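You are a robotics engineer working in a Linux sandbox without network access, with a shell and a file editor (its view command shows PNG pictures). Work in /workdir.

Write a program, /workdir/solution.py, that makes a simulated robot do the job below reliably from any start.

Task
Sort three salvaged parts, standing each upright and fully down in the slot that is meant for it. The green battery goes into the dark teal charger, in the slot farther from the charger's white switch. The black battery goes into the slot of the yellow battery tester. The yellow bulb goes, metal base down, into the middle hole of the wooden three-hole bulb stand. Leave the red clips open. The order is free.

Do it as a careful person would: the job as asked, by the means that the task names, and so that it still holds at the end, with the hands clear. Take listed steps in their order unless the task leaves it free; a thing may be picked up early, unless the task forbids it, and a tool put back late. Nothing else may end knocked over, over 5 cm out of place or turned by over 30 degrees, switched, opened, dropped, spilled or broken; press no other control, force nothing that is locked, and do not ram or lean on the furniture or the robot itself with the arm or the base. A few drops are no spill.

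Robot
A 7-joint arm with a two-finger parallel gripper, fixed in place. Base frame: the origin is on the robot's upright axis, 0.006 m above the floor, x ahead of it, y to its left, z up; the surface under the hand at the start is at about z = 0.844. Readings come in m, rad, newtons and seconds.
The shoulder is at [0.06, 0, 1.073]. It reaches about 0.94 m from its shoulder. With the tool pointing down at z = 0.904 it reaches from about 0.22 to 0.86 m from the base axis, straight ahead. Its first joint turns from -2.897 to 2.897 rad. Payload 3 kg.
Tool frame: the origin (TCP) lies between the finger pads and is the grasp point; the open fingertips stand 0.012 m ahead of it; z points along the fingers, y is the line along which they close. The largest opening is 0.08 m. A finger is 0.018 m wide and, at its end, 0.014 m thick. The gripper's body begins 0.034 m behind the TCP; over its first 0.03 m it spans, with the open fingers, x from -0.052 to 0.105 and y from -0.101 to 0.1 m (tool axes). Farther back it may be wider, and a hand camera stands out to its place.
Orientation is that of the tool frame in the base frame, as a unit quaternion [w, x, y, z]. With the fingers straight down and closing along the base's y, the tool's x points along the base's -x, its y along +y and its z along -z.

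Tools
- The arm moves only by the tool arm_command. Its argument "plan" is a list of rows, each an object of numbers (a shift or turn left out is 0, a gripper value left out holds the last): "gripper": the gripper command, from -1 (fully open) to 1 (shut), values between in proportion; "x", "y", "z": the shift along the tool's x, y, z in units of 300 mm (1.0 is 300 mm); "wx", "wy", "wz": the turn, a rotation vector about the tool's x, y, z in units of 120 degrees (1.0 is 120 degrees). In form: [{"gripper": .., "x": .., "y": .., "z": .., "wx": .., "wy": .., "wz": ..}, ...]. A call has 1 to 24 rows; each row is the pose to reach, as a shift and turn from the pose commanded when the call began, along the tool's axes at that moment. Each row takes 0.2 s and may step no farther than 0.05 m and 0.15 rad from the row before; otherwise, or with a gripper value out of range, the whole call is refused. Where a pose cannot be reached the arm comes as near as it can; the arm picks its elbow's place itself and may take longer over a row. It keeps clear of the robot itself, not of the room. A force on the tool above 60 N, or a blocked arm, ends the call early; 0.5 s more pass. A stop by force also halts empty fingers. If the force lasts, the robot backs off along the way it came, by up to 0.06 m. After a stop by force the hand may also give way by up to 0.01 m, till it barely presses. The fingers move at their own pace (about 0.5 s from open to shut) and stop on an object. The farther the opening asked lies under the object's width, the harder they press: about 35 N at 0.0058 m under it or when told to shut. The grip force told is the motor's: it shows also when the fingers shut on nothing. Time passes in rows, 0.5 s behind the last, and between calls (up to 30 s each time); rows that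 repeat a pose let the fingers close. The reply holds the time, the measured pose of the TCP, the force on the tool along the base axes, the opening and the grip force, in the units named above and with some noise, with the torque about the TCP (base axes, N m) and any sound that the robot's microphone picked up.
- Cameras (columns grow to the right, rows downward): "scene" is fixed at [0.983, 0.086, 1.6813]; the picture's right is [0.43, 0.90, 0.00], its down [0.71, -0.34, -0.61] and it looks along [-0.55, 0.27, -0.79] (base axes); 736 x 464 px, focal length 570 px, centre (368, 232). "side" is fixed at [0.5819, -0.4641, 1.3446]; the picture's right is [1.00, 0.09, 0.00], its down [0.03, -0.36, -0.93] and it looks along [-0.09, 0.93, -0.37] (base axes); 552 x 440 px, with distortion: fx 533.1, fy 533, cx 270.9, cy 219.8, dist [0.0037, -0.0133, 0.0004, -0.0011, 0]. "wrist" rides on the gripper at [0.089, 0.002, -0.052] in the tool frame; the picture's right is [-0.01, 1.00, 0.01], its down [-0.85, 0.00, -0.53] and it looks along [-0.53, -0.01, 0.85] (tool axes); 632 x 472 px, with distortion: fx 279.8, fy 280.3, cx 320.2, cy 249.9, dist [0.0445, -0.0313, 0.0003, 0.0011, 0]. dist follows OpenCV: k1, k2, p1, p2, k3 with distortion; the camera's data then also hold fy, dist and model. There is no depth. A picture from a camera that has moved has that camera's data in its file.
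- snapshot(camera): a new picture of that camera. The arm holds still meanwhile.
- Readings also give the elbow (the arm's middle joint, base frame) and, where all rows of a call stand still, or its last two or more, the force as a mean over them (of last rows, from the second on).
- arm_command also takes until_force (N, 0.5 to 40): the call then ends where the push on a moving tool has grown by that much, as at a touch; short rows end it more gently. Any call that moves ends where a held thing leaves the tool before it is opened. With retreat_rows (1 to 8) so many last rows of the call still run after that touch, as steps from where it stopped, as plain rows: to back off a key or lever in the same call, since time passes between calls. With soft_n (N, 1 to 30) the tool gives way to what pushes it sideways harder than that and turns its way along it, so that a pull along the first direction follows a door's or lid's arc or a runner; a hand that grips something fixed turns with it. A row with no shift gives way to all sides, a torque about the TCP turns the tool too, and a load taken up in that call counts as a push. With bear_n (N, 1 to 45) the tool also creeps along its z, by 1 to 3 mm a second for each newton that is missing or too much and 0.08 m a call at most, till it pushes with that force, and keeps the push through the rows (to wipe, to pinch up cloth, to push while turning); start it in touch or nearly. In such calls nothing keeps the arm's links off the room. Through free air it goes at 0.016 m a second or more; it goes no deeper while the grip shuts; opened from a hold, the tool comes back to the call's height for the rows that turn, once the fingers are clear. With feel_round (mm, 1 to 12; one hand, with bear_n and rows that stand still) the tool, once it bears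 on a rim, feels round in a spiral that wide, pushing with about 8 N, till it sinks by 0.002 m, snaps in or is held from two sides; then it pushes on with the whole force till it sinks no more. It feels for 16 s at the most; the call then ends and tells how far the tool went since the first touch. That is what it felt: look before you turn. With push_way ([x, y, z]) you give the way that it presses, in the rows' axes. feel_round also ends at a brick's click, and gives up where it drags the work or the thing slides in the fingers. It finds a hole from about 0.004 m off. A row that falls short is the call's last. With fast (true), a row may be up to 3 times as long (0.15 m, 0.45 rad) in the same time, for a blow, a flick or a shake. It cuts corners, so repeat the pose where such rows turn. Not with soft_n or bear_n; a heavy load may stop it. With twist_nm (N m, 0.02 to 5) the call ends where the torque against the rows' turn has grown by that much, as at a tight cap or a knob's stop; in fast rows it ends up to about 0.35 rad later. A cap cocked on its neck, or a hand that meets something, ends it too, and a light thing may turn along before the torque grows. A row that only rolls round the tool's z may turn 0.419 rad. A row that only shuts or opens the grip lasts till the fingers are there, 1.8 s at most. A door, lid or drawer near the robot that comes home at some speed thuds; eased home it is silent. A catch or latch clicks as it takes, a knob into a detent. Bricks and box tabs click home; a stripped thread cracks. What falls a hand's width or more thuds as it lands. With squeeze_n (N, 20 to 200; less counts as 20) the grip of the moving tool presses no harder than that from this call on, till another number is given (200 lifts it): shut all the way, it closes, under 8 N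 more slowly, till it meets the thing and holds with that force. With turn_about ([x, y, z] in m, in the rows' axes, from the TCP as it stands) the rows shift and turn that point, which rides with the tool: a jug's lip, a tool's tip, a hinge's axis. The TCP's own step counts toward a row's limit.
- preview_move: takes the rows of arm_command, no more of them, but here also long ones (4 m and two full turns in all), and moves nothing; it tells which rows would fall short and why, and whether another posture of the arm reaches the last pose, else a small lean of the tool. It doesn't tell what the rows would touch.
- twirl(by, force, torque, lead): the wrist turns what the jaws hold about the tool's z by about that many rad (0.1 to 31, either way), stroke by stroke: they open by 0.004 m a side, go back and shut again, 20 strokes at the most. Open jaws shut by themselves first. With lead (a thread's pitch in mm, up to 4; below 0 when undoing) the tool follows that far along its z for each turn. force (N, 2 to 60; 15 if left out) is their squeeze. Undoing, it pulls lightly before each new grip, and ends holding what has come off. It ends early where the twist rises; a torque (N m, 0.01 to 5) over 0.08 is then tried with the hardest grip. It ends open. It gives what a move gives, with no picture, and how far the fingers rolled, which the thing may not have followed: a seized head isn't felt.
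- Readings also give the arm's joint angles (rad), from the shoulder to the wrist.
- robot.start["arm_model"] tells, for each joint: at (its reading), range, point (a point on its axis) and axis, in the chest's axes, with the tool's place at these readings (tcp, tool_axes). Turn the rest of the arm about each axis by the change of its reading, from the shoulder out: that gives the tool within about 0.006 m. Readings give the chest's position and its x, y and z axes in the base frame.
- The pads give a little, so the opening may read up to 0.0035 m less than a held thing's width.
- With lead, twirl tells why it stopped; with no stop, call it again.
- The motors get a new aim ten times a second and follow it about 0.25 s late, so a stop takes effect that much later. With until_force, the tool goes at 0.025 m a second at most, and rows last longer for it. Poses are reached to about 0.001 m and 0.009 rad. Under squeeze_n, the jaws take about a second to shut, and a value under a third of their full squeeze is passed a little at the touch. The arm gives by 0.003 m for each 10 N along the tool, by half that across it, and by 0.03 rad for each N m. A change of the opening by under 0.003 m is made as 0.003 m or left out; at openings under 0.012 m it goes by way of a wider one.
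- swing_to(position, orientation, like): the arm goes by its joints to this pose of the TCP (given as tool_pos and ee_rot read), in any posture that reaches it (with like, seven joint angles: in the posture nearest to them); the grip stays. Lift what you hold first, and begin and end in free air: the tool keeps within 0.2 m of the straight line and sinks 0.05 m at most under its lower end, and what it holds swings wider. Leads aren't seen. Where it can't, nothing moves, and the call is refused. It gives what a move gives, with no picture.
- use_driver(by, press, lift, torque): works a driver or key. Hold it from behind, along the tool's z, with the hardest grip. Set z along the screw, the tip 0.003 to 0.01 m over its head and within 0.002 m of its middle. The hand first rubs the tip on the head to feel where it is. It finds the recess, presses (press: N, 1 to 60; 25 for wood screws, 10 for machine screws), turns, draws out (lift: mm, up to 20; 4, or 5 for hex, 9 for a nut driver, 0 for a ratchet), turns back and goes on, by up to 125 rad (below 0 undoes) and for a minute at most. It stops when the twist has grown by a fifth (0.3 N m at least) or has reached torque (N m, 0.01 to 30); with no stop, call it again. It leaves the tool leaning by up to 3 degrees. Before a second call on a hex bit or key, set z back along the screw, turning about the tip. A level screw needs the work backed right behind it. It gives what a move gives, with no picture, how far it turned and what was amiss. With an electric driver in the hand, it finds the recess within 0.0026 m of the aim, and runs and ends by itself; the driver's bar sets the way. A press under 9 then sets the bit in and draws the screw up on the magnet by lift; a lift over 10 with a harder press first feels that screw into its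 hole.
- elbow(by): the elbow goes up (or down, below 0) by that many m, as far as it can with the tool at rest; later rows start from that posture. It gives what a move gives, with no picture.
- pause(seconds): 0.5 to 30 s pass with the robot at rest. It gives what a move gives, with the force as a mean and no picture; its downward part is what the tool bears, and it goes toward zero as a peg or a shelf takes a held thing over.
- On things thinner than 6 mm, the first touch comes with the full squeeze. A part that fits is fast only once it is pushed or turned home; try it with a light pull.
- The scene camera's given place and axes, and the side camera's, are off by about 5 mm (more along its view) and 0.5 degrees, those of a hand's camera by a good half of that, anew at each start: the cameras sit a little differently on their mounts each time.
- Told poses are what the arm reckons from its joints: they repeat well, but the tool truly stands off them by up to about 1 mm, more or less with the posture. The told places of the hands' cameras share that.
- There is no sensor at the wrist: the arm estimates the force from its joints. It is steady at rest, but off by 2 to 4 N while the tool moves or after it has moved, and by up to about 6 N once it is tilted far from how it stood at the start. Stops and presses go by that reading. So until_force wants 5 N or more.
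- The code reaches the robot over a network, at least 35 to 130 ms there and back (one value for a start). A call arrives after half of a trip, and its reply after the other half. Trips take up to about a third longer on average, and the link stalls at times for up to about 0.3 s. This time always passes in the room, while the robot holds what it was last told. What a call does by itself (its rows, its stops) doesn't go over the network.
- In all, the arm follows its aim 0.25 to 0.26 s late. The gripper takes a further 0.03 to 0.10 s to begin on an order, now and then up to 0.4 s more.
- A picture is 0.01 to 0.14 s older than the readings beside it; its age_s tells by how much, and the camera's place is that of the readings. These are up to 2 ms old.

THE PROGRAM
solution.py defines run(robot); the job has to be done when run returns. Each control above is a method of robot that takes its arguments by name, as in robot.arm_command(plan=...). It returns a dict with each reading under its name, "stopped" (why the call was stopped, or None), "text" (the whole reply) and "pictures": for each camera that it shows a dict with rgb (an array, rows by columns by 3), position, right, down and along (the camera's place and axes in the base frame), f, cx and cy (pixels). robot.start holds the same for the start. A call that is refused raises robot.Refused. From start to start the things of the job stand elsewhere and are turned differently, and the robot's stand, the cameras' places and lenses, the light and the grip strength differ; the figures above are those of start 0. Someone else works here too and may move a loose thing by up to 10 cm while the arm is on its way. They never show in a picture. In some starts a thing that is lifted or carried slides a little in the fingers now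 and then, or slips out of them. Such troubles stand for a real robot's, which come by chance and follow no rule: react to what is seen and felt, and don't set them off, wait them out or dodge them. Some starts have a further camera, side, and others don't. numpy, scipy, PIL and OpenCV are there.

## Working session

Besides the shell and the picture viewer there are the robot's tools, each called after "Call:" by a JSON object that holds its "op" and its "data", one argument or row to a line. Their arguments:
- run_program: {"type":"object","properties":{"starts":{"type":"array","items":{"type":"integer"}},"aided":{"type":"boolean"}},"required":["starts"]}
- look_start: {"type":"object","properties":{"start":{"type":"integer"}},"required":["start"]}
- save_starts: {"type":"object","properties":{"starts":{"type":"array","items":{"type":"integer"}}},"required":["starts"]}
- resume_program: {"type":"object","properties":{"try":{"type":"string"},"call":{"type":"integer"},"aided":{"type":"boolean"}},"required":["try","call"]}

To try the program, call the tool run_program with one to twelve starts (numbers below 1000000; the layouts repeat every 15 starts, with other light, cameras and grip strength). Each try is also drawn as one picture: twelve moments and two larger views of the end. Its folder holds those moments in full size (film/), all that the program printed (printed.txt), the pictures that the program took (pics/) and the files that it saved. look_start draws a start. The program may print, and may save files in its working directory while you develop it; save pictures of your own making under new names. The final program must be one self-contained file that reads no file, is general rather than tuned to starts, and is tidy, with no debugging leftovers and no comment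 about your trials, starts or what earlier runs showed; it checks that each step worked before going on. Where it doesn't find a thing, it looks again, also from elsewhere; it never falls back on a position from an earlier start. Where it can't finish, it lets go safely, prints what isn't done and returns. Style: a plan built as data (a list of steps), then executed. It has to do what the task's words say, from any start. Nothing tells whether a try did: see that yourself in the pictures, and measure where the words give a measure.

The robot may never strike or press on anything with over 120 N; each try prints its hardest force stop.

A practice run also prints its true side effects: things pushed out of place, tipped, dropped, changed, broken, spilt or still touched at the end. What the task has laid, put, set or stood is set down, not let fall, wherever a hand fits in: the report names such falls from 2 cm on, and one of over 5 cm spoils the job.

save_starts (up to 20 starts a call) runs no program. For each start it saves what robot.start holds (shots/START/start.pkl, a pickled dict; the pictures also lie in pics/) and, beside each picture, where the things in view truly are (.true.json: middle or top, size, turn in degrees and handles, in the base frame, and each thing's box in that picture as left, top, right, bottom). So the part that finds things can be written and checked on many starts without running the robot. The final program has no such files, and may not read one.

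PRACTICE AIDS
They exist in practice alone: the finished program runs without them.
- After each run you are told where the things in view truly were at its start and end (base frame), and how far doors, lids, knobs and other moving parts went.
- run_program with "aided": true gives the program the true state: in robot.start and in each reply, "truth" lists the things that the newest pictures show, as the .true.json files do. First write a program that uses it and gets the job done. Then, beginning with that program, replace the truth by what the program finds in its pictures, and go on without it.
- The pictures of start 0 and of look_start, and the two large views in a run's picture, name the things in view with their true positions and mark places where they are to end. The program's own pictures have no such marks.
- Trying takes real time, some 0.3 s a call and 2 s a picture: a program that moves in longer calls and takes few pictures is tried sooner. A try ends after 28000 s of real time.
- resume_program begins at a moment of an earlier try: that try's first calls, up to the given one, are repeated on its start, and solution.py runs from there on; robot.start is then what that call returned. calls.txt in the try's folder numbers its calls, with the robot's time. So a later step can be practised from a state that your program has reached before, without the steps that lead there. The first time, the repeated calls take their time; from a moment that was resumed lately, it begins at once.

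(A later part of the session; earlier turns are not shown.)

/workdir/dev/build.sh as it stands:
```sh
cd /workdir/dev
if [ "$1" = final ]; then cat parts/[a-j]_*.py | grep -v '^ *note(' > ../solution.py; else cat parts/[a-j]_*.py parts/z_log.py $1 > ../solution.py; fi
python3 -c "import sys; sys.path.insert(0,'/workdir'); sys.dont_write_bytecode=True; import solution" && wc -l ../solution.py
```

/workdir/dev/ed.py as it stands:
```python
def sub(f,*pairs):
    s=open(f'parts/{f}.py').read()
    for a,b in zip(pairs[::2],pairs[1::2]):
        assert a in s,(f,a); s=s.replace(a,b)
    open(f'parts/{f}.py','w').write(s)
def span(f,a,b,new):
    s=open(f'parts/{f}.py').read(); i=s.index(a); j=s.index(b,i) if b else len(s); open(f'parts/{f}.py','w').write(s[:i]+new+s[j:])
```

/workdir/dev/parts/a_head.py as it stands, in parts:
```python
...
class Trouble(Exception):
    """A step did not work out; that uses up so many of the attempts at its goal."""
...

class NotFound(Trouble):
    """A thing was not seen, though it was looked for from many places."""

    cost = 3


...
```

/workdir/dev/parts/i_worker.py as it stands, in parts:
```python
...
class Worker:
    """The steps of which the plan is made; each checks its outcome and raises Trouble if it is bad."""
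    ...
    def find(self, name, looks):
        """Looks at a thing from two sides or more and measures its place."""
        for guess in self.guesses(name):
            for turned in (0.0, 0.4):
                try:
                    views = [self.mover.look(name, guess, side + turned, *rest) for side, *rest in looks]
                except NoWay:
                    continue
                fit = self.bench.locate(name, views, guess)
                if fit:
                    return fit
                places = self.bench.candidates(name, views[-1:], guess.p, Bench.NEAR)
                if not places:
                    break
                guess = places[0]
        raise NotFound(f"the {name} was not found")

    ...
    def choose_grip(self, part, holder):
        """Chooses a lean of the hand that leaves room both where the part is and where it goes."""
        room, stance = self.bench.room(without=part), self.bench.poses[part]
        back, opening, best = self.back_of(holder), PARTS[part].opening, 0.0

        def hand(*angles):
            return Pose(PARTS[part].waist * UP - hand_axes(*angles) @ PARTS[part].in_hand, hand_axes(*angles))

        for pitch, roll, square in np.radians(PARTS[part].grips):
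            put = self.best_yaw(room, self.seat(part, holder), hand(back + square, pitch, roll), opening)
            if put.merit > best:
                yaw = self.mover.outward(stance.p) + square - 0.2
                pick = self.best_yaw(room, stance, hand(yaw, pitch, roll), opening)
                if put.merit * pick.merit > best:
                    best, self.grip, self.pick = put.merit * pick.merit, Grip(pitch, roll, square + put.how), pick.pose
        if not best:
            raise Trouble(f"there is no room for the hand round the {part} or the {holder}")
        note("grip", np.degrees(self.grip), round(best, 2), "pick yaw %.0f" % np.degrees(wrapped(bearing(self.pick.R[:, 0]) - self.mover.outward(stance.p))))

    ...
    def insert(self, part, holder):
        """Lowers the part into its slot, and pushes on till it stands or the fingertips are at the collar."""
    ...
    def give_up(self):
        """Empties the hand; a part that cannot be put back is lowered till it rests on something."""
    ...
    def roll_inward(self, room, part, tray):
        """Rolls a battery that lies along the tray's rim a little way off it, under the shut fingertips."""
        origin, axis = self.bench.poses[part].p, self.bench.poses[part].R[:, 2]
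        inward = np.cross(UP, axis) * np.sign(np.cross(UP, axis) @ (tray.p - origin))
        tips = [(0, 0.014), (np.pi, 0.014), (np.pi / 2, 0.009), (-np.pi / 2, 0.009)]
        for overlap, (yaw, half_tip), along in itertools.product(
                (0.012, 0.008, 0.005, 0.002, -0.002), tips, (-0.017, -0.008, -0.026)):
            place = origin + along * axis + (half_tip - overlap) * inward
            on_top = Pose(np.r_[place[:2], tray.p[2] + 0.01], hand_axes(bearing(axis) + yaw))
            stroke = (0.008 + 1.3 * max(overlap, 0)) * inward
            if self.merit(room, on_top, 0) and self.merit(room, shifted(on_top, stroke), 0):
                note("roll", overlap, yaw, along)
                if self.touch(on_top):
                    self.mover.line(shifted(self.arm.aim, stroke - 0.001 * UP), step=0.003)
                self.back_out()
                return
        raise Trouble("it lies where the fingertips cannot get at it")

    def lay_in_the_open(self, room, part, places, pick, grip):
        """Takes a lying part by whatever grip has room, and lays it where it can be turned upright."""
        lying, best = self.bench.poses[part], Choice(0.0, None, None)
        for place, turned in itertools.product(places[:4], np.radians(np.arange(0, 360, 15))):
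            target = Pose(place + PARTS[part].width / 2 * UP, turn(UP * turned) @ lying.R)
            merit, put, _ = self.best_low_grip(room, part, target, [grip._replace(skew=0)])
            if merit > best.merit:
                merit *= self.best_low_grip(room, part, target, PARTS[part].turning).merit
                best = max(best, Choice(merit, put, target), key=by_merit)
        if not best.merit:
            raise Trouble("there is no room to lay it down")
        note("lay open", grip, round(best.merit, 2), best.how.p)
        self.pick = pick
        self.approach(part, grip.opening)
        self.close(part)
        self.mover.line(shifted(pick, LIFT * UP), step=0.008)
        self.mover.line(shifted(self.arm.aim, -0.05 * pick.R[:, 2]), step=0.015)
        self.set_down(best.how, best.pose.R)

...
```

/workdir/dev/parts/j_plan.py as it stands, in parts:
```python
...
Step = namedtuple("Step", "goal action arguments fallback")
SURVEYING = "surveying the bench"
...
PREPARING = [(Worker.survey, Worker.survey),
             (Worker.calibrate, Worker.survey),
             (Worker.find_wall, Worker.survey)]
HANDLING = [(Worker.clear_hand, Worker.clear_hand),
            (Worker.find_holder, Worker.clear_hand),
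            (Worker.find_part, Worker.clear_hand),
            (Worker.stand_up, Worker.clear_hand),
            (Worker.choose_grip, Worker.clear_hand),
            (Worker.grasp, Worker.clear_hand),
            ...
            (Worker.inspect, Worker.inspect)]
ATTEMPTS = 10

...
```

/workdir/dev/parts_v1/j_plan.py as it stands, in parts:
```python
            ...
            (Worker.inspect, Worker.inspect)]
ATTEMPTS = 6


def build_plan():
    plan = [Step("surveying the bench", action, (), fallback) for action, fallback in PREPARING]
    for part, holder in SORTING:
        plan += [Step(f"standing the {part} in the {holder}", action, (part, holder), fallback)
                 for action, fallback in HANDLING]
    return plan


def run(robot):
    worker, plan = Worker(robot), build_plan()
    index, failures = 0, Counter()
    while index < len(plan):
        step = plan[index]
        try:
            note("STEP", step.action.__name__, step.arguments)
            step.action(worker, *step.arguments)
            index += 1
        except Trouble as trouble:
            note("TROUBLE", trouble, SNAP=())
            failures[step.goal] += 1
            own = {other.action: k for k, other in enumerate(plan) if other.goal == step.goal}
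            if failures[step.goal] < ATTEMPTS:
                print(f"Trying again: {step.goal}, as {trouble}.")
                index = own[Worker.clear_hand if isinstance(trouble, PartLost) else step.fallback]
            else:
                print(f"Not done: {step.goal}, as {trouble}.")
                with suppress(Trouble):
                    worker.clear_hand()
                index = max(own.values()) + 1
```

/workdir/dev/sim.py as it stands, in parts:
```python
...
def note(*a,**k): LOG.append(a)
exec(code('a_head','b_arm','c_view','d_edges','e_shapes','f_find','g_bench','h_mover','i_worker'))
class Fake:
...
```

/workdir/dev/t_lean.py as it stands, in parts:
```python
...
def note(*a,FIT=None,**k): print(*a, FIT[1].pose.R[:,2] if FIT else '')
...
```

```bash
cd /workdir/dev; grep -E "press|roll|height|TROUB|turn up|lay open" ../runs/029_start208/notes.txt | cut -c1-140; cat > /tmp/e.py <<'E'
import sys; sys.path.insert(0,'.')
from ed import *
sub('a_head','''class NotFound(Trouble):
    """A thing was not seen, though it was looked for from many places."""''','''class Stuck(Trouble):
    """Every way has been tried, so another attempt is unlikely to help."""''')
sub('i_worker','raise NotFound(','raise Stuck(','raise Trouble(f"there is no room for the hand','raise Stuck(f"there is no room for the hand',
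'raise Trouble("it lies where','raise Stuck("it lies where','raise Trouble("there is no room to','raise Stuck("there is no room to')
span('j_plan','ATTEMPTS = 10',None,'''ATTEMPTS = 6


def build_plan():
    """The sorting is in the plan twice: a part that had to be left may be free once the others are away."""
    preparing = [Step(SURVEYING, action, (), fallback) for action, fallback in PREPARING]
    sorting = [Step(f"standing the {part} in the {holder}", action, (part, holder), fallback)
               for part, holder in SORTING for action, fallback in HANDLING]
    return preparing + 2 * sorting + [Step("taking the hand away", Worker.withdraw, (), Worker.withdraw)]


def pursue(steps, worker):
    """Takes the steps toward one goal, and goes back where one fails, till the attempts are used up."""
    actions, index, used = [step.action for step in steps], 0, 0
    while index < len(steps):
        step = steps[index]
        try:
            note("STEP", step.action.__name__, step.arguments)
            step.action(worker, *step.arguments)
            index += 1
        except Trouble as trouble:
            note("TROUBLE", trouble, SNAP=())
            used += trouble.cost
            if used >= ATTEMPTS:
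                raise
            print(f"Trying again: {step.goal}, as {trouble}.")
            index = 0 if isinstance(trouble, PartLost) else actions.index(step.fallback)


def execute(plan, worker):
    """Pursues each goal that is not yet reached; gives those that are left, with the reasons."""
    undone = {step.goal: "the bench was not surveyed" for step in plan}
    for goal, steps in itertools.groupby(plan, attrgetter("goal")):
        if goal in undone:
            try:
                pursue(list(steps), worker)
                del undone[goal]
            except Trouble as trouble:
                undone[goal] = str(trouble)
                worker.give_up()
        if SURVEYING in undone:
            break
    return undone


def run(robot):
    for goal, reason in execute(build_plan(), Worker(robot)).items():
        print(f"Not done: {goal}, as {reason}.")
''')
E
python3 - < /tmp/e.py; sh build.sh
```

```text
[59] TROUBLE it slipped out of the fingers
[86] turn up [0.408 0.184 0.893] [0.35, 0.42, 0.39, 0.42, 0.41, 0.41, 0.27, 0.43] [ 0.973  0.331 -0.014  2.385 -0.999  1.517 -0.371]
[129] press [ 0.252 -0.298 -0.1  ] [-3.5 -0.1  9.2]
[139] height -0.4
[173] TROUBLE it slipped out of the fingers
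[207] turn up [0.409 0.184 0.893] [0.41, 0.34, 0.41, 0.4, 0.38, 0.4, 0.26, 0.42] [ 0.971  0.337 -0.014  2.377 -0.992  1.523 -0.371]
[251] press [-0.066 -0.082 -0.037] [-1.8 -2.   4.2]
[262] height 0.1
1802 ../solution.py
```

Call:
{"op": "run_program", "data": {
  "starts": [209,210,211,212,213,214,223,1001,1002,1003,1004,1005]
}}

```text
start 209: the program ran to its end; ended at 231 s after 152 calls; force stops 0; side effects: none; picture: runs/030_start209/film.png
truly, at the start (base frame, m): rechargeable battery middle [0.651, 0.059, 0.877], turned -59.0 degrees; left charger slot top [0.855, 0.136, 0.882], turned -94.0 degrees; alkaline battery middle [0.596, 0.155, 0.877], turned -160.0 degrees; battery tester slot top [0.439, -0.122, 0.876], turned -91.0 degrees; light bulb middle [0.83, -0.248, 0.941], turned -94.0 degrees; middle bulb stand hole top [0.586, -0.118, 0.859], turned -91.0 degrees; battery tester clip middle [0.46, -0.123, 0.944], turned to 100.0 degrees (shut 0.0, open 100.0); light bulb middle [0.586, -0.052, 0.913], turned -91.0 degrees; light bulb middle [0.585, -0.184, 0.913], turned -91.0 degrees; bulb stand middle [0.586, -0.118, 0.865], turned -91.0 degrees; battery tester middle [0.403, -0.122, 0.887], turned -91.0 degrees; battery tester button middle [0.363, -0.121, 0.879], slid to -0.0 (shut 0.0, open 0.003); game disc middle [0.564, -0.331, 0.87], turned -94.0 degrees; battery tray middle [0.594, 0.137, 0.858], turned -88.0 degrees; disc rest middle [0.564, -0.331, 0.859], turned -94.0 degrees; battery charger switch middle [0.84, 0.042, 0.888], turned to -12.0 degrees (shut -12.0, open 12.0)
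truly, at the end (base frame, m): rechargeable battery middle [0.855, 0.136, 0.907], turned 0.0 degrees; left charger slot top [0.855, 0.136, 0.882], turned -94.0 degrees; alkaline battery middle [0.441, -0.122, 0.901], turned -173.0 degrees; battery tester slot top [0.439, -0.122, 0.876], turned -91.0 degrees; light bulb middle [0.586, -0.118, 0.913], turned 108.0 degrees; middle bulb stand hole top [0.586, -0.118, 0.859], turned -91.0 degrees; light bulb middle [0.586, -0.052, 0.913], turned -91.0 degrees; battery tester clip middle [0.46, -0.123, 0.944], turned to 100.0 degrees (shut 0.0, open 100.0); battery tray middle [0.594, 0.137, 0.858], turned -88.0 degrees; battery tester button middle [0.363, -0.121, 0.879], slid to -0.0 (shut 0.0, open 0.003); battery tester middle [0.403, -0.122, 0.887], turned -91.0 degrees; light bulb middle [0.585, -0.184, 0.913], turned -91.0 degrees; bulb stand middle [0.586, -0.118, 0.865], turned -91.0 degrees; used battery box middle [0.724, 0.2, 0.884], turned -94.0 degrees; right charger clip middle [0.874, 0.095, 0.95], turned to 100.0 degrees (shut 0.0, open 100.0)
truly, parts that move: battery tester clip turns from 0 (shut) to 100 (open) degrees: 100 at the start, 100 to 100 on the way, 100 at the end; battery tester button slides from 0 (shut) to 3 (open) mm: -0 at the start, -0 to -0 on the way, -0 at the end; battery charger switch turns from -12 (shut) to 12 (open) degrees: -12 at the start, -12 to -12 on the way, -12 at the end; right charger clip turns from 0 (shut) to 100 (open) degrees: 100 at the start, 100 to 100 on the way, 100 at the end; top left bench drawer slides from 0 (shut) to 560 (open) mm: 0 at the start, 0 to 0 on the way, 0 at the end; left charger clip turns from 0 (shut) to 100 (open) degrees: 100 at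 the start, 100 to 100 on the way, 100 at the end; blue cabinet drawer in the fifth row and first col slides from 0 (shut) to 95 (open) mm: 0 at the start, 0 to 0 on the way, 0 at the end; bulb tester switch turns from -12 (shut) to 12 (open) degrees: -12 at the start, -12 to -12 on the way, -12 at the end

start 210: the program ran to its end; ended at 225 s after 143 calls; force stops 0; side effects: none; picture: runs/030_start210/film.png
truly, at the start (base frame, m): rechargeable battery middle [0.437, 0.399, 0.873], turned -157.0 degrees; left charger slot top [0.54, 0.675, 0.878], turned -40.0 degrees; alkaline battery middle [0.448, 0.493, 0.873], turned -30.0 degrees; battery tester slot top [0.507, 0.186, 0.872], turned -46.0 degrees; light bulb middle [0.833, 0.427, 0.937], turned -40.0 degrees; middle bulb stand hole top [0.6, 0.318, 0.856], turned -53.0 degrees; battery tray middle [0.407, 0.465, 0.854], turned -24.0 degrees
truly, at the end (base frame, m): rechargeable battery middle [0.541, 0.676, 0.903], turned -140.0 degrees; left charger slot top [0.54, 0.675, 0.878], turned -40.0 degrees; alkaline battery middle [0.508, 0.186, 0.897], turned -57.0 degrees; battery tester slot top [0.507, 0.186, 0.872], turned -46.0 degrees; light bulb middle [0.601, 0.317, 0.909], turned 137.0 degrees; middle bulb stand hole top [0.6, 0.318, 0.856], turned -53.0 degrees; battery tester clip middle [0.523, 0.201, 0.94], turned to 100.0 degrees (shut 0.0, open 100.0); light bulb middle [0.56, 0.37, 0.909], turned -53.0 degrees; battery tester button middle [0.453, 0.134, 0.875], slid to -0.0 (shut 0.0, open 0.003); battery tester middle [0.481, 0.161, 0.883], turned -46.0 degrees; battery tray middle [0.407, 0.465, 0.854], turned -24.0 degrees; light bulb middle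 [0.64, 0.265, 0.909], turned -53.0 degrees; bulb stand middle [0.6, 0.318, 0.861], turned -53.0 degrees; used battery box middle [0.41, 0.608, 0.88], turned -40.0 degrees
truly, parts that move: battery tester clip turns from 0 (shut) to 100 (open) degrees: 100 at the start, 100 to 100 on the way, 100 at the end; battery tester button slides from 0 (shut) to 3 (open) mm: -0 at the start, -0 to -0 on the way, -0 at the end; battery charger switch turns from -12 (shut) to 12 (open) degrees: -12 at the start, -12 to -12 on the way, -12 at the end; right charger clip turns from 0 (shut) to 100 (open) degrees: 100 at the start, 100 to 100 on the way, 100 at the end; left charger clip turns from 0 (shut) to 100 (open) degrees: 100 at the start, 100 to 100 on the way, 100 at the end; blue cabinet drawer in the fifth row and first col slides from 0 (shut) to 95 (open) mm: 0 at the start, 0 to 0 on the way, 0 at the end; bulb tester switch turns from -12 (shut) to 12 (open) degrees: -12 at the start, -12 to -12 on the way, -12 at the end; blue cabinet drawer in the fifth row and third col slides from 0 (shut) to 95 (open) mm: 0 at the start, 0 to 0 on the way, 0 at the end

start 211: the program ran to its end; ended at 220 s after 141 calls; force stops 0; side effects: none; picture: runs/030_start211/film.png
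truly, at the start (base frame, m): rechargeable battery middle [0.575, 0.301, 0.887], turned -164.0 degrees; left charger slot top [0.822, 0.41, 0.891], turned -85.0 degrees; alkaline battery middle [0.589, 0.37, 0.887], turned -31.0 degrees; battery tester slot top [0.448, 0.086, 0.885], turned -98.0 degrees; light bulb middle [0.857, 0.027, 0.95], turned -85.0 degrees; middle bulb stand hole top [0.612, 0.107, 0.869], turned -94.0 degrees; battery tester clip middle [0.47, 0.083, 0.953], turned to 100.0 degrees (shut 0.0, open 100.0); battery tester button middle [0.373, 0.096, 0.888], slid to -0.0 (shut 0.0, open 0.003); battery tester middle [0.413, 0.09, 0.896], turned -98.0 degrees; light bulb middle [0.616, 0.172, 0.922], turned -94.0 degrees; light bulb middle [0.608, 0.041, 0.922], turned -94.0 degrees; bulb stand middle [0.612, 0.107, 0.874], turned -94.0 degrees; battery tray middle [0.565, 0.371, 0.867], turned -78.0 degrees
truly, at the end (base frame, m): rechargeable battery middle [0.823, 0.411, 0.917], turned -155.0 degrees; left charger slot top [0.822, 0.41, 0.891], turned -85.0 degrees; alkaline battery middle [0.449, 0.086, 0.911], turned -63.0 degrees; battery tester slot top [0.448, 0.086, 0.885], turned -98.0 degrees; light bulb middle [0.612, 0.107, 0.922], turned 86.0 degrees; middle bulb stand hole top [0.612, 0.107, 0.869], turned -94.0 degrees; battery tester clip middle [0.47, 0.083, 0.954], turned to 100.0 degrees (shut 0.0, open 100.0); battery tester button middle [0.373, 0.096, 0.888], slid to -0.0 (shut 0.0, open 0.003); light bulb middle [0.616, 0.172, 0.922], turned -94.0 degrees; battery tester middle [0.413, 0.091, 0.896], turned -98.0 degrees; light bulb middle [0.608, 0.041, 0.922], turned -94.0 degrees; battery tray middle [0.566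, 0.371, 0.867], turned -78.0 degrees; bulb stand middle [0.612, 0.107, 0.874], turned -94.0 degrees; used battery box middle [0.683, 0.453, 0.893], turned -85.0 degrees
truly, parts that move: battery tester clip turns from 0 (shut) to 100 (open) degrees: 100 at the start, 100 to 100 on the way, 100 at the end; battery tester button slides from 0 (shut) to 3 (open) mm: -0 at the start, -0 to -0 on the way, -0 at the end; battery charger switch turns from -12 (shut) to 12 (open) degrees: -12 at the start, -12 to -12 on the way, -12 at the end; right charger clip turns from 0 (shut) to 100 (open) degrees: 100 at the start, 100 to 100 on the way, 100 at the end; left charger clip turns from 0 (shut) to 100 (open) degrees: 100 at the start, 100 to 100 on the way, 100 at the end; bulb tester switch turns from -12 (shut) to 12 (open) degrees: -12 at the start, -12 to -12 on the way, -12 at the end; blue cabinet drawer in the fifth row and fifth col slides from 0 (shut) to 95 (open) mm: 0 at the start, 0 to 0 on the way, 0 at the end; blue cabinet drawer in the fifth row and sixth col slides from 0 (shut) to 95 (open) mm: 0 at the start, 0 to 0 on the way, 0 at the end

start 212: the program ran to its end; ended at 278 s after 195 calls; force stops 0; side effects: none; picture: runs/030_start212/film.png
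truly, at the start (base frame, m): rechargeable battery middle [0.298, 0.562, 0.883], turned -74.0 degrees; left charger slot top [0.432, 0.803, 0.888], turned -42.0 degrees; alkaline battery middle [0.359, 0.588, 0.883], turned -137.0 degrees; battery tester slot top [0.369, 0.321, 0.882], turned -31.0 degrees; light bulb middle [0.717, 0.544, 0.947], turned -42.0 degrees; middle bulb stand hole top [0.479, 0.433, 0.865], turned -48.0 degrees; battery tester clip middle [0.38, 0.34, 0.95], turned to 100.0 degrees (shut 0.0, open 100.0); light bulb middle [0.434, 0.482, 0.919], turned -48.0 degrees; light bulb middle [0.523, 0.384, 0.919], turned -48.0 degrees; battery tester middle [0.351, 0.29, 0.893], turned -31.0 degrees; battery tester button middle [0.33, 0.256, 0.885], slid to -0.0 (shut 0.0, open 0.003); bulb stand middle [0.479, 0.433, 0.871], turned -48.0 degrees; wooden bead middle [0.65, 0.699, 1.241], turned -62.0 degrees; battery tray middle [0.269, 0.596, 0.864], turned -36.0 degrees; game disc middle [0.615, 0.284, 0.876], turned -42.0 degrees; cork middle [0.59, 0.754, 1.244], turned -79.0 degrees
truly, at the end (base frame, m): rechargeable battery middle [0.433, 0.804, 0.914], turned -60.0 degrees; left charger slot top [0.432, 0.803, 0.888], turned -42.0 degrees; alkaline battery middle [0.369, 0.322, 0.907], turned -92.0 degrees; battery tester slot top [0.369, 0.322, 0.882], turned -31.0 degrees; light bulb middle [0.479, 0.432, 0.919], turned 144.0 degrees; middle bulb stand hole top [0.479, 0.433, 0.865], turned -48.0 degrees; battery tester clip middle [0.38, 0.34, 0.95], turned to 100.0 degrees (shut 0.0, open 100.0); battery tester button middle [0.33, 0.256, 0.885], slid to -0.0 (shut 0.0, open 0.003); light bulb middle [0.434, 0.482, 0.919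], turned -48.0 degrees; battery tester middle [0.351, 0.291, 0.893], turned -31.0 degrees; light bulb middle [0.523, 0.384, 0.919], turned -48.0 degrees; bulb stand middle [0.479, 0.433, 0.871], turned -48.0 degrees; battery tray middle [0.269, 0.596, 0.864], turned -36.0 degrees
truly, parts that move: battery tester clip turns from 0 (shut) to 100 (open) degrees: 100 at the start, 100 to 100 on the way, 100 at the end; battery tester button slides from 0 (shut) to 3 (open) mm: -0 at the start, -0 to -0 on the way, -0 at the end; battery charger switch turns from -12 (shut) to 12 (open) degrees: -12 at the start, -12 to -12 on the way, -12 at the end; right charger clip turns from 0 (shut) to 100 (open) degrees: 100 at the start, 100 to 100 on the way, 100 at the end; left charger clip turns from 0 (shut) to 100 (open) degrees: 100 at the start, 100 to 100 on the way, 100 at the end; blue cabinet drawer in the fifth row and first col slides from 0 (shut) to 95 (open) mm: 0 at the start, 0 to 0 on the way, 0 at the end; bulb tester switch turns from -12 (shut) to 12 (open) degrees: -12 at the start, -12 to -12 on the way, -12 at the end; blue cabinet drawer in the fifth row and fourth co slides from 0 (shut) to 95 (open) mm: 0 at the start, 0 to 0 on the way, 0 at the end
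Trying again: standing the green battery in the charger, as it slid in the fingers.
Trying again: standing the green battery in the charger, as it slid in the fingers.

start 213: the program ran to its end; ended at 266 s after 162 calls; force stops 0; side effects: none; picture: runs/030_start213/film.png
truly, at the start (base frame, m): rechargeable battery middle [0.601, 0.135, 0.877], turned -48.0 degrees; left charger slot top [0.832, 0.107, 0.882], turned -90.0 degrees; alkaline battery middle [0.601, -0.005, 0.877], turned 86.0 degrees; battery tester slot top [0.437, -0.167, 0.876], turned -77.0 degrees; light bulb middle [0.831, -0.278, 0.941], turned -90.0 degrees; middle bulb stand hole top [0.599, -0.167, 0.859], turned -106.0 degrees; battery tray middle [0.571, 0.076, 0.858], turned -92.0 degrees; used battery box middle [0.697, 0.162, 0.885], turned -90.0 degrees; light bulb middle [0.617, -0.104, 0.913], turned -106.0 degrees; left charger clip middle [0.853, 0.107, 0.95], turned to 100.0 degrees (shut 0.0, open 100.0); battery tester clip middle [0.458, -0.163, 0.944], turned to 100.0 degrees (shut 0.0, open 100.0); right charger clip middle [0.853, 0.067, 0.95], turned to 100.0 degrees (shut 0.0, open 100.0)
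truly, at the end (base frame, m): rechargeable battery middle [0.832, 0.107, 0.907], turned -48.0 degrees; left charger slot top [0.832, 0.107, 0.882], turned -90.0 degrees; alkaline battery middle [0.438, -0.167, 0.901], turned 129.0 degrees; battery tester slot top [0.437, -0.168, 0.876], turned -77.0 degrees; light bulb middle [0.598, -0.168, 0.913], turned 83.0 degrees; middle bulb stand hole top [0.599, -0.167, 0.859], turned -106.0 degrees; battery tester clip middle [0.458, -0.163, 0.944], turned to 100.0 degrees (shut 0.0, open 100.0); light bulb middle [0.617, -0.104, 0.913], turned -106.0 degrees; battery tray middle [0.571, 0.076, 0.858], turned -92.0 degrees; light bulb middle [0.581, -0.231, 0.913], turned -106.0 degrees; battery tester middle [0.402, -0.175, 0.887], turned -77.0 degrees; battery tester button middle [0.363, -0.184, 0.879], slid to -0.0 (shut 0.0, open 0.003); bulb stand middle [0.599, -0.167, 0.865], turned -106.0 degrees; used battery box middle [0.697, 0.162, 0.885], turned -90.0 degrees; right charger clip middle [0.853, 0.067, 0.95], turned to 100.0 degrees (shut 0.0, open 100.0); spare drawer knob middle [0.902, -0.042, 1.18], turned -25.0 degrees
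truly, parts that move: left charger clip turns from 0 (shut) to 100 (open) degrees: 100 at the start, 100 to 100 on the way, 100 at the end; battery tester clip turns from 0 (shut) to 100 (open) degrees: 100 at the start, 100 to 100 on the way, 100 at the end; right charger clip turns from 0 (shut) to 100 (open) degrees: 100 at the start, 100 to 100 on the way, 100 at the end; battery tester button slides from 0 (shut) to 3 (open) mm: -0 at the start, -0 to -0 on the way, -0 at the end; top left bench drawer slides from 0 (shut) to 560 (open) mm: 0 at the start, 0 to 0 on the way, 0 at the end; battery charger switch turns from -12 (shut) to 12 (open) degrees: -12 at the start, -12 to -12 on the way, -12 at the end; blue cabinet drawer in the fifth row and first col slides from 0 (shut) to 95 (open) mm: 0 at the start, 0 to 0 on the way, 0 at the end; blue cabinet drawer in the fifth row and second co slides from 0 (shut) to 95 (open) mm: 0 at the start, 0 to 0 on the way, 0 at the end

start 214: the program ran to its end; ended at 229 s after 153 calls; force stops 0; side effects: none; picture: runs/030_start214/film.png
truly, at the start (base frame, m): rechargeable battery middle [0.571, 0.282, 0.879], turned 52.0 degrees; left charger slot top [0.85, 0.258, 0.884], turned -87.0 degrees; alkaline battery middle [0.548, 0.161, 0.879], turned 83.0 degrees; battery tester slot top [0.454, -0.045, 0.878], turned -86.0 degrees; light bulb middle [0.867, -0.126, 0.943], turned -87.0 degrees; middle bulb stand hole top [0.628, -0.019, 0.861], turned -95.0 degrees; battery tester clip middle [0.476, -0.043, 0.946], turned to 100.0 degrees (shut 0.0, open 100.0); light bulb middle [0.634, 0.047, 0.915], turned -95.0 degrees; battery tray middle [0.593, 0.222, 0.86], turned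 -91.0 degrees; battery tester button middle [0.378, -0.05, 0.881], slid to -0.0 (shut 0.0, open 0.003); used battery box middle [0.713, 0.307, 0.884], turned -87.0 degrees; battery tester middle [0.418, -0.047, 0.889], turned -86.0 degrees; light bulb middle [0.622, -0.084, 0.915], turned -95.0 degrees; bulb stand middle [0.628, -0.019, 0.867], turned -95.0 degrees
truly, at the end (base frame, m): rechargeable battery middle [0.85, 0.258, 0.909], turned 40.0 degrees; left charger slot top [0.85, 0.258, 0.884], turned -87.0 degrees; alkaline battery middle [0.455, -0.045, 0.903], turned 73.0 degrees; battery tester slot top [0.454, -0.045, 0.878], turned -86.0 degrees; light bulb middle [0.628, -0.018, 0.915], turned 93.0 degrees; middle bulb stand hole top [0.628, -0.019, 0.861], turned -95.0 degrees; battery tester clip middle [0.476, -0.043, 0.946], turned to 100.0 degrees (shut 0.0, open 100.0); light bulb middle [0.634, 0.047, 0.915], turned -95.0 degrees; battery tester button middle [0.378, -0.05, 0.881], slid to -0.0 (shut 0.0, open 0.003); battery tester middle [0.418, -0.047, 0.889], turned -86.0 degrees; battery tray middle [0.593, 0.222, 0.86], turned -91.0 degrees; light bulb middle [0.622, -0.084, 0.915], turned -95.0 degrees; bulb stand middle [0.628, -0.019, 0.867], turned -95.0 degrees; used battery box middle [0.713, 0.307, 0.884], turned -87.0 degrees
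truly, parts that move: battery tester clip turns from 0 (shut) to 100 (open) degrees: 100 at the start, 100 to 100 on the way, 100 at the end; battery tester button slides from 0 (shut) to 3 (open) mm: -0 at the start, -0 to -0 on the way, -0 at the end; top left bench drawer slides from 0 (shut) to 560 (open) mm: 0 at the start, 0 to 0 on the way, 0 at the end; battery charger switch turns from -12 (shut) to 12 (open) degrees: -12 at the start, -12 to -12 on the way, -12 at the end; right charger clip turns from 0 (shut) to 100 (open) degrees: 100 at the start, 100 to 100 on the way, 100 at the end; left charger clip turns from 0 (shut) to 100 (open) degrees: 100 at the start, 100 to 100 on the way, 100 at the end; blue cabinet drawer in the fifth row and first col slides from 0 (shut) to 95 (open) mm: 0 at the start, 0 to 0 on the way, 0 at the end; blue cabinet drawer in the fifth row and second co slides from 0 (shut) to 95 (open) mm: 0 at the start, 0 to 0 on the way, 0 at the end

start 223: the program ran to its end; ended at 220 s after 148 calls; force stops 0; side effects: none; picture: runs/030_start223/film.png
truly, at the start (base frame, m): rechargeable battery middle [0.588, 0.22, 0.88], turned -169.0 degrees; left charger slot top [0.812, 0.19, 0.884], turned -84.0 degrees; alkaline battery middle [0.538, 0.107, 0.88], turned 135.0 degrees; battery tester slot top [0.428, -0.143, 0.878], turned -90.0 degrees; light bulb middle [0.851, -0.193, 0.943], turned -84.0 degrees; middle bulb stand hole top [0.588, -0.109, 0.862], turned -66.0 degrees; battery tray middle [0.554, 0.139, 0.86], turned -78.0 degrees; light bulb middle [0.561, -0.048, 0.915], turned -66.0 degrees; battery tester clip middle [0.45, -0.142, 0.946], turned to 100.0 degrees (shut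 0.0, open 100.0); used battery box middle [0.672, 0.232, 0.884], turned -84.0 degrees; battery tester button middle [0.352, -0.143, 0.881], slid to -0.0 (shut 0.0, open 0.003)
truly, at the end (base frame, m): rechargeable battery middle [0.813, 0.19, 0.91], turned -175.0 degrees; left charger slot top [0.812, 0.19, 0.884], turned -84.0 degrees; alkaline battery middle [0.428, -0.143, 0.904], turned 135.0 degrees; battery tester slot top [0.428, -0.143, 0.878], turned -90.0 degrees; light bulb middle [0.588, -0.108, 0.915], turned 145.0 degrees; middle bulb stand hole top [0.588, -0.109, 0.862], turned -66.0 degrees; light bulb middle [0.561, -0.048, 0.915], turned -66.0 degrees; battery tester clip middle [0.45, -0.142, 0.947], turned to 100.0 degrees (shut 0.0, open 100.0); battery tray middle [0.554, 0.139, 0.86], turned -78.0 degrees; light bulb middle [0.615, -0.169, 0.915], turned -66.0 degrees; bulb stand middle [0.588, -0.109, 0.867], turned -66.0 degrees; used battery box middle [0.672, 0.232, 0.884], turned -84.0 degrees; battery tester button middle [0.352, -0.143, 0.881], slid to -0.0 (shut 0.0, open 0.003); battery tester middle [0.392, -0.143, 0.889], turned -90.0 degrees; right charger clip middle [0.838, 0.153, 0.953], turned to 100.0 degrees (shut 0.0, open 100.0); left charger clip middle [0.834, 0.193, 0.953], turned to 100.0 degrees (shut 0.0, open 100.0)
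truly, parts that move: battery tester clip turns from 0 (shut) to 100 (open) degrees: 100 at the start, 100 to 100 on the way, 100 at the end; battery tester button slides from 0 (shut) to 3 (open) mm: -0 at the start, -0 to -0 on the way, -0 at the end; right charger clip turns from 0 (shut) to 100 (open) degrees: 100 at the start, 100 to 100 on the way, 100 at the end; left charger clip turns from 0 (shut) to 100 (open) degrees: 100 at the start, 100 to 100 on the way, 100 at the end; battery charger switch turns from -12 (shut) to 12 (open) degrees: -12 at the start, -12 to -12 on the way, -12 at the end; top left bench drawer slides from 0 (shut) to 560 (open) mm: 0 at the start, 0 to 0 on the way, 0 at the end; blue cabinet drawer in the fifth row and first col slides from 0 (shut) to 95 (open) mm: 0 at the start, 0 to 0 on the way, 0 at the end; bulb tester switch turns from -12 (shut) to 12 (open) degrees: -12 at the start, -12 to -12 on the way, -12 at the end

start 1001: the program ran to its end; ended at 709 s after 492 calls; force stops 0; side effects: none; picture: runs/030_start1001/film.png
truly, at the start (base frame, m): rechargeable battery middle [0.543, 0.127, 0.871], turned -59.0 degrees; left charger slot top [0.831, 0.197, 0.876], turned -89.0 degrees; alkaline battery middle [0.584, 0.114, 0.871], turned 111.0 degrees; battery tester slot top [0.438, -0.104, 0.87], turned -94.0 degrees; light bulb middle [0.84, -0.188, 0.935], turned -89.0 degrees; middle bulb stand hole top [0.609, -0.085, 0.853], turned -70.0 degrees; battery tester clip middle [0.459, -0.105, 0.938], turned to 100.0 degrees (shut 0.0, open 100.0); battery tester button middle [0.362, -0.099, 0.873], slid to -0.0 (shut 0.0, open 0.003); battery tester middle [0.402, -0.101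, 0.881], turned -94.0 degrees; game disc middle [0.583, -0.294, 0.863], turned -89.0 degrees; disc rest middle [0.583, -0.294, 0.852], turned -89.0 degrees; light bulb middle [0.632, -0.147, 0.907], turned -70.0 degrees; light bulb middle [0.586, -0.023, 0.907], turned -70.0 degrees; game disc middle [0.586, -0.449, 0.863], turned -39.0 degrees; disc rest middle [0.586, -0.449, 0.852], turned -89.0 degrees; bulb stand middle [0.609, -0.085, 0.859], turned -70.0 degrees
truly, at the end (base frame, m): rechargeable battery middle [0.448, 0.127, 0.867], turned 144.0 degrees; left charger slot top [0.831, 0.197, 0.876], turned -89.0 degrees; alkaline battery middle [0.439, -0.104, 0.895], turned -18.0 degrees; battery tester slot top [0.438, -0.104, 0.87], turned -94.0 degrees; light bulb middle [0.611, -0.085, 0.907], turned -54.0 degrees; middle bulb stand hole top [0.609, -0.085, 0.853], turned -70.0 degrees; light bulb middle [0.586, -0.023, 0.907], turned -70.0 degrees; battery tester clip middle [0.46, -0.105, 0.938], turned to 100.0 degrees (shut 0.0, open 100.0); battery tray middle [0.584, 0.154, 0.852], turned -69.0 degrees; battery tester button middle [0.362, -0.099, 0.873], slid to -0.0 (shut 0.0, open 0.003); battery tester middle [0.402, -0.101, 0.881], turned -94.0 degrees; light bulb middle [0.632, -0.147, 0.907], turned -70.0 degrees; bulb stand middle [0.609, -0.085, 0.859], turned -70.0 degrees; used battery box middle [0.695, 0.249, 0.878], turned -89.0 degrees; right charger clip middle [0.854, 0.157, 0.944], turned to 100.0 degrees (shut 0.0, open 100.0); spare drawer knob middle [0.905, 0.049, 1.172], turned -24.0 degrees
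truly, parts that move: battery tester clip turns from 0 (shut) to 100 (open) degrees: 100 at the start, 100 to 100 on the way, 100 at the end; battery tester button slides from 0 (shut) to 3 (open) mm: -0 at the start, -0 to -0 on the way, -0 at the end; right charger clip turns from 0 (shut) to 100 (open) degrees: 100 at the start, 100 to 100 on the way, 100 at the end; top left bench drawer slides from 0 (shut) to 560 (open) mm: 0 at the start, 0 to 0 on the way, 0 at the end; battery charger switch turns from -12 (shut) to 12 (open) degrees: -12 at the start, -12 to -12 on the way, -12 at the end; left charger clip turns from 0 (shut) to 100 (open) degrees: 100 at the start, 100 to 100 on the way, 100 at the end; blue cabinet drawer in the fifth row and first col slides from 0 (shut) to 95 (open) mm: 0 at the start, 0 to 0 on the way, 0 at the end; blue cabinet drawer in the fifth row and third col slides from 0 (shut) to 95 (open) mm: 0 at the start, 0 to 0 on the way, 0 at the end
Trying again: standing the yellow bulb in the bulb stand, as it slid in the fingers.
Trying again: standing the green battery in the charger, as it slid in the fingers.
Trying again: standing the green battery in the charger, as it slipped out of the fingers.
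Trying again: standing the green battery in the charger, as it slipped out of the fingers.
Trying again: standing the green battery in the charger, as it slipped out of the fingers.
Trying again: standing the green battery in the charger, as the green battery was not found.
Not done: standing the green battery in the charger, as the green battery was not found.

start 1002: the program ran to its end; ended at 269 s after 179 calls; force stops 0; side effects: none; picture: runs/030_start1002/film.png
truly, at the start (base frame, m): rechargeable battery middle [0.598, 0.182, 0.884], turned -148.0 degrees; left charger slot top [0.825, 0.159, 0.889], turned -85.0 degrees; alkaline battery middle [0.525, 0.107, 0.884], turned 22.0 degrees; battery tester slot top [0.455, -0.155, 0.883], turned -82.0 degrees; light bulb middle [0.858, -0.225, 0.948], turned -85.0 degrees; middle bulb stand hole top [0.606, -0.149, 0.866], turned -66.0 degrees; battery tester clip middle [0.476, -0.152, 0.951], turned to 100.0 degrees (shut 0.0, open 100.0); battery tester button middle [0.38, -0.166, 0.886], slid to -0.0 (shut 0.0, open 0.003); light bulb middle [0.579, -0.088, 0.92], turned -66.0 degrees; battery tester middle [0.419, -0.161, 0.894], turned -82.0 degrees; light bulb middle [0.633, -0.209, 0.92], turned -66.0 degrees; bulb stand middle [0.606, -0.149, 0.872], turned -66.0 degrees; battery tray middle [0.575, 0.12, 0.865], turned -85.0 degrees; game disc middle [0.608, -0.347, 0.876], turned -85.0 degrees; disc rest middle [0.608, -0.347, 0.865], turned -85.0 degrees
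truly, at the end (base frame, m): rechargeable battery middle [0.825, 0.159, 0.914], turned -138.0 degrees; left charger slot top [0.825, 0.159, 0.889], turned -85.0 degrees; alkaline battery middle [0.455, -0.156, 0.908], turned 23.0 degrees; battery tester slot top [0.455, -0.156, 0.883], turned -82.0 degrees; light bulb middle [0.607, -0.149, 0.92], turned -49.0 degrees; middle bulb stand hole top [0.608, -0.148, 0.866], turned -66.0 degrees; light bulb middle [0.581, -0.088, 0.92], turned -66.0 degrees; battery tester clip middle [0.477, -0.152, 0.951], turned to 100.0 degrees (shut 0.0, open 100.0); battery tray middle [0.575, 0.12, 0.865], turned -85.0 degrees; used battery box middle [0.686, 0.202, 0.889], turned -85.0 degrees; battery tester button middle [0.38, -0.166, 0.886], slid to -0.0 (shut 0.0, open 0.003); battery tester middle [0.42, -0.161, 0.894], turned -82.0 degrees; bulb stand middle [0.608, -0.148, 0.872], turned -66.0 degrees; light bulb middle [0.635, -0.208, 0.92], turned -66.0 degrees; right charger clip middle [0.85, 0.121, 0.957], turned to 100.0 degrees (shut 0.0, open 100.0); left charger clip middle [0.846, 0.161, 0.957], turned to 100.0 degrees (shut 0.0, open 100.0)
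truly, parts that move: battery tester clip turns from 0 (shut) to 100 (open) degrees: 100 at the start, 100 to 100 on the way, 100 at the end; battery tester button slides from 0 (shut) to 3 (open) mm: -0 at the start, -0 to -0 on the way, -0 at the end; left charger clip turns from 0 (shut) to 100 (open) degrees: 100 at the start, 100 to 100 on the way, 100 at the end; right charger clip turns from 0 (shut) to 100 (open) degrees: 100 at the start, 100 to 100 on the way, 100 at the end; battery charger switch turns from -12 (shut) to 12 (open) degrees: -12 at the start, -12 to -12 on the way, -12 at the end; top left bench drawer slides from 0 (shut) to 560 (open) mm: 0 at the start, 0 to 0 on the way, 0 at the end; blue cabinet drawer in the fifth row and first col slides from 0 (shut) to 95 (open) mm: 0 at the start, 0 to 0 on the way, 0 at the end; blue cabinet drawer in the fifth row and second co slides from 0 (shut) to 95 (open) mm: 0 at the start, 0 to 0 on the way, 0 at the end
Trying again: standing the yellow bulb in the bulb stand, as it turned in the fingers and would not stand straight.

start 1003: the program ran to its end; ended at 287 s after 178 calls; force stops 0; side effects: none; picture: runs/030_start1003/film.png
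truly, at the start (base frame, m): rechargeable battery middle [0.588, 0.22, 0.88], turned -169.0 degrees; left charger slot top [0.812, 0.19, 0.884], turned -84.0 degrees; alkaline battery middle [0.538, 0.107, 0.88], turned 135.0 degrees; battery tester slot top [0.428, -0.143, 0.878], turned -90.0 degrees; light bulb middle [0.851, -0.193, 0.943], turned -84.0 degrees; middle bulb stand hole top [0.588, -0.109, 0.862], turned -66.0 degrees; battery tester clip middle [0.45, -0.143, 0.946], turned to 100.0 degrees (shut 0.0, open 100.0); battery tester button middle [0.352, -0.143, 0.881], slid to -0.0 (shut 0.0, open 0.003); battery tester middle [0.392, -0.143, 0.889], turned -90.0 degrees; light bulb middle [0.615, -0.169, 0.915], turned -66.0 degrees; game disc middle [0.602, -0.318, 0.873], turned -84.0 degrees; light bulb middle [0.561, -0.048, 0.915], turned -66.0 degrees; disc rest middle [0.602, -0.318, 0.861], turned -84.0 degrees; bulb stand middle [0.588, -0.109, 0.867], turned -66.0 degrees; game disc middle [0.618, -0.473, 0.873], turned -34.0 degrees; disc rest middle [0.618, -0.473, 0.861], turned -84.0 degrees
truly, at the end (base frame, m): rechargeable battery middle [0.813, 0.19, 0.91], turned -174.0 degrees; left charger slot top [0.812, 0.19, 0.884], turned -84.0 degrees; alkaline battery middle [0.429, -0.143, 0.904], turned 135.0 degrees; battery tester slot top [0.429, -0.143, 0.878], turned -90.0 degrees; light bulb middle [0.583, -0.112, 0.915], turned 141.0 degrees; middle bulb stand hole top [0.584, -0.11, 0.862], turned -66.0 degrees; light bulb middle [0.557, -0.05, 0.915], turned -66.0 degrees; battery tester clip middle [0.45, -0.143, 0.947], turned to 100.0 degrees (shut 0.0, open 100.0); battery tray middle [0.554, 0.139, 0.86],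 turned -78.0 degrees; light bulb middle [0.611, -0.17, 0.915], turned -66.0 degrees; used battery box middle [0.672, 0.231, 0.884], turned -84.0 degrees; bulb stand middle [0.584, -0.11, 0.867], turned -66.0 degrees; battery tester button middle [0.353, -0.143, 0.881], slid to -0.0 (shut 0.0, open 0.003); battery tester middle [0.393, -0.143, 0.889], turned -90.0 degrees; right charger clip middle [0.838, 0.153, 0.953], turned to 100.0 degrees (shut 0.0, open 100.0); left charger clip middle [0.834, 0.192, 0.953], turned to 100.0 degrees (shut 0.0, open 100.0)
truly, parts that move: battery tester clip turns from 0 (shut) to 100 (open) degrees: 100 at the start, 100 to 100 on the way, 100 at the end; battery tester button slides from 0 (shut) to 3 (open) mm: -0 at the start, -0 to -0 on the way, -0 at the end; left charger clip turns from 0 (shut) to 100 (open) degrees: 100 at the start, 100 to 100 on the way, 100 at the end; right charger clip turns from 0 (shut) to 100 (open) degrees: 100 at the start, 100 to 100 on the way, 100 at the end; battery charger switch turns from -12 (shut) to 12 (open) degrees: -12 at the start, -12 to -12 on the way, -12 at the end; top left bench drawer slides from 0 (shut) to 560 (open) mm: 0 at the start, 0 to 0 on the way, 0 at the end; blue cabinet drawer in the fifth row and first col slides from 0 (shut) to 95 (open) mm: 0 at the start, 0 to 0 on the way, 0 at the end; blue cabinet drawer in the fifth row and second co slides from 0 (shut) to 95 (open) mm: 0 at the start, 0 to 0 on the way, 0 at the end
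Trying again: standing the yellow bulb in the bulb stand, as it turned in the fingers and would not stand straight.

start 1004: the program ran to its end; ended at 228 s after 147 calls; force stops 0; side effects: none; picture: runs/030_start1004/film.png
truly, at the start (base frame, m): rechargeable battery middle [0.651, 0.059, 0.877], turned -59.0 degrees; left charger slot top [0.855, 0.136, 0.882], turned -94.0 degrees; alkaline battery middle [0.596, 0.155, 0.877], turned -160.0 degrees; battery tester slot top [0.439, -0.122, 0.876], turned -91.0 degrees; light bulb middle [0.83, -0.248, 0.941], turned -94.0 degrees; middle bulb stand hole top [0.586, -0.118, 0.859], turned -91.0 degrees; battery tray middle [0.594, 0.137, 0.858], turned -88.0 degrees; light bulb middle [0.586, -0.052, 0.913], turned -91.0 degrees; used battery box middle [0.724, 0.2, 0.884], turned -94.0 degrees
truly, at the end (base frame, m): rechargeable battery middle [0.855, 0.135, 0.907], turned 2.0 degrees; left charger slot top [0.855, 0.136, 0.882], turned -94.0 degrees; alkaline battery middle [0.44, -0.122, 0.901], turned -174.0 degrees; battery tester slot top [0.439, -0.122, 0.876], turned -91.0 degrees; light bulb middle [0.586, -0.118, 0.913], turned 107.0 degrees; middle bulb stand hole top [0.586, -0.118, 0.859], turned -91.0 degrees; light bulb middle [0.586, -0.052, 0.913], turned -91.0 degrees; battery tester clip middle [0.46, -0.123, 0.944], turned to 100.0 degrees (shut 0.0, open 100.0); battery tray middle [0.594, 0.137, 0.858], turned -88.0 degrees; battery tester button middle [0.363, -0.121, 0.879], slid to -0.0 (shut 0.0, open 0.003); battery tester middle [0.403, -0.122, 0.887], turned -91.0 degrees; light bulb middle [0.585, -0.184, 0.913], turned -91.0 degrees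; bulb stand middle [0.586, -0.118, 0.865], turned -91.0 degrees; used battery box middle [0.724, 0.2, 0.884], turned -94.0 degrees; right charger clip middle [0.874, 0.095, 0.95], turned to 100.0 degrees (shut 0.0, open 100.0)
truly, parts that move: battery tester clip turns from 0 (shut) to 100 (open) degrees: 100 at the start, 100 to 100 on the way, 100 at the end; battery tester button slides from 0 (shut) to 3 (open) mm: -0 at the start, -0 to -0 on the way, -0 at the end; battery charger switch turns from -12 (shut) to 12 (open) degrees: -12 at the start, -12 to -12 on the way, -12 at the end; right charger clip turns from 0 (shut) to 100 (open) degrees: 100 at the start, 100 to 100 on the way, 100 at the end; left charger clip turns from 0 (shut) to 100 (open) degrees: 100 at the start, 100 to 100 on the way, 100 at the end; blue cabinet drawer in the fifth row and first col slides from 0 (shut) to 95 (open) mm: 0 at the start, 0 to 0 on the way, 0 at the end; bulb tester switch turns from -12 (shut) to 12 (open) degrees: -12 at the start, -12 to -12 on the way, -12 at the end; blue cabinet drawer in the fifth row and third col slides from 0 (shut) to 95 (open) mm: -0 at the start, -0 to -0 on the way, -0 at the end

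start 1005: the program ran to its end; ended at 227 s after 143 calls; force stops 0; side effects: none; picture: runs/030_start1005/film.png
truly, at the start (base frame, m): rechargeable battery middle [0.437, 0.399, 0.873], turned -157.0 degrees; left charger slot top [0.54, 0.675, 0.878], turned -40.0 degrees; alkaline battery middle [0.448, 0.493, 0.873], turned -30.0 degrees; battery tester slot top [0.507, 0.186, 0.872], turned -46.0 degrees; light bulb middle [0.834, 0.427, 0.937], turned -40.0 degrees; middle bulb stand hole top [0.6, 0.318, 0.856], turned -53.0 degrees; battery tray middle [0.407, 0.465, 0.854], turned -24.0 degrees; used battery box middle [0.41, 0.608, 0.88], turned -40.0 degrees; light bulb middle [0.56, 0.37, 0.909], turned -53.0 degrees; cabinet foot middle [0.637, 0.684, 1.169], turned 8.0 degrees; battery tester clip middle [0.523, 0.201, 0.94], turned to 100.0 degrees (shut 0.0, open 100.0); left charger clip middle [0.554, 0.692, 0.946], turned to 100.0 degrees (shut 0.0, open 100.0); right charger clip middle [0.584, 0.666, 0.946], turned to 100.0 degrees (shut 0.0, open 100.0); spare drawer knob middle [0.699, 0.632, 1.175], turned 25.0 degrees; cork middle [0.699, 0.632, 1.235], turned -77.0 degrees; blue cabinet drawer in the fifth row and first col middle [0.669, 0.7, 1.177], slid to 0.0 (shut 0.0, open 0.095)
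truly, at the end (base frame, m): rechargeable battery middle [0.541, 0.676, 0.904], turned -141.0 degrees; left charger slot top [0.54, 0.675, 0.878], turned -40.0 degrees; alkaline battery middle [0.508, 0.186, 0.897], turned -48.0 degrees; battery tester slot top [0.507, 0.186, 0.872], turned -46.0 degrees; light bulb middle [0.601, 0.318, 0.909], turned 137.0 degrees; middle bulb stand hole top [0.6, 0.318, 0.856], turned -53.0 degrees; battery tester clip middle [0.523, 0.201, 0.94], turned to 100.0 degrees (shut 0.0, open 100.0); light bulb middle [0.56, 0.37, 0.909], turned -53.0 degrees; battery tester button middle [0.453, 0.134, 0.875], slid to -0.0 (shut 0.0, open 0.003); battery tray middle [0.407, 0.464, 0.854], turned -24.0 degrees; battery tester middle [0.481, 0.161, 0.883], turned -46.0 degrees; light bulb middle [0.64, 0.265, 0.909], turned -53.0 degrees; bulb stand middle [0.6, 0.318, 0.861], turned -53.0 degrees; used battery box middle [0.41, 0.608, 0.88], turned -40.0 degrees
truly, parts that move: battery tester clip turns from 0 (shut) to 100 (open) degrees: 100 at the start, 100 to 100 on the way, 100 at the end; left charger clip turns from 0 (shut) to 100 (open) degrees: 100 at the start, 100 to 100 on the way, 100 at the end; right charger clip turns from 0 (shut) to 100 (open) degrees: 100 at the start, 100 to 100 on the way, 100 at the end; blue cabinet drawer in the fifth row and first col slides from 0 (shut) to 95 (open) mm: 0 at the start, 0 to 0 on the way, 0 at the end; battery tester button slides from 0 (shut) to 3 (open) mm: -0 at the start, -0 to -0 on the way, -0 at the end; top left bench drawer slides from 0 (shut) to 560 (open) mm: 0 at the start, 0 to 0 on the way, 0 at the end; battery charger switch turns from -12 (shut) to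 12 (open) degrees: -12 at the start, -12 to -12 on the way, -12 at the end; bulb tester switch turns from -12 (shut) to 12 (open) degrees: -12 at the start, -12 to -12 on the way, -12 at the end
```

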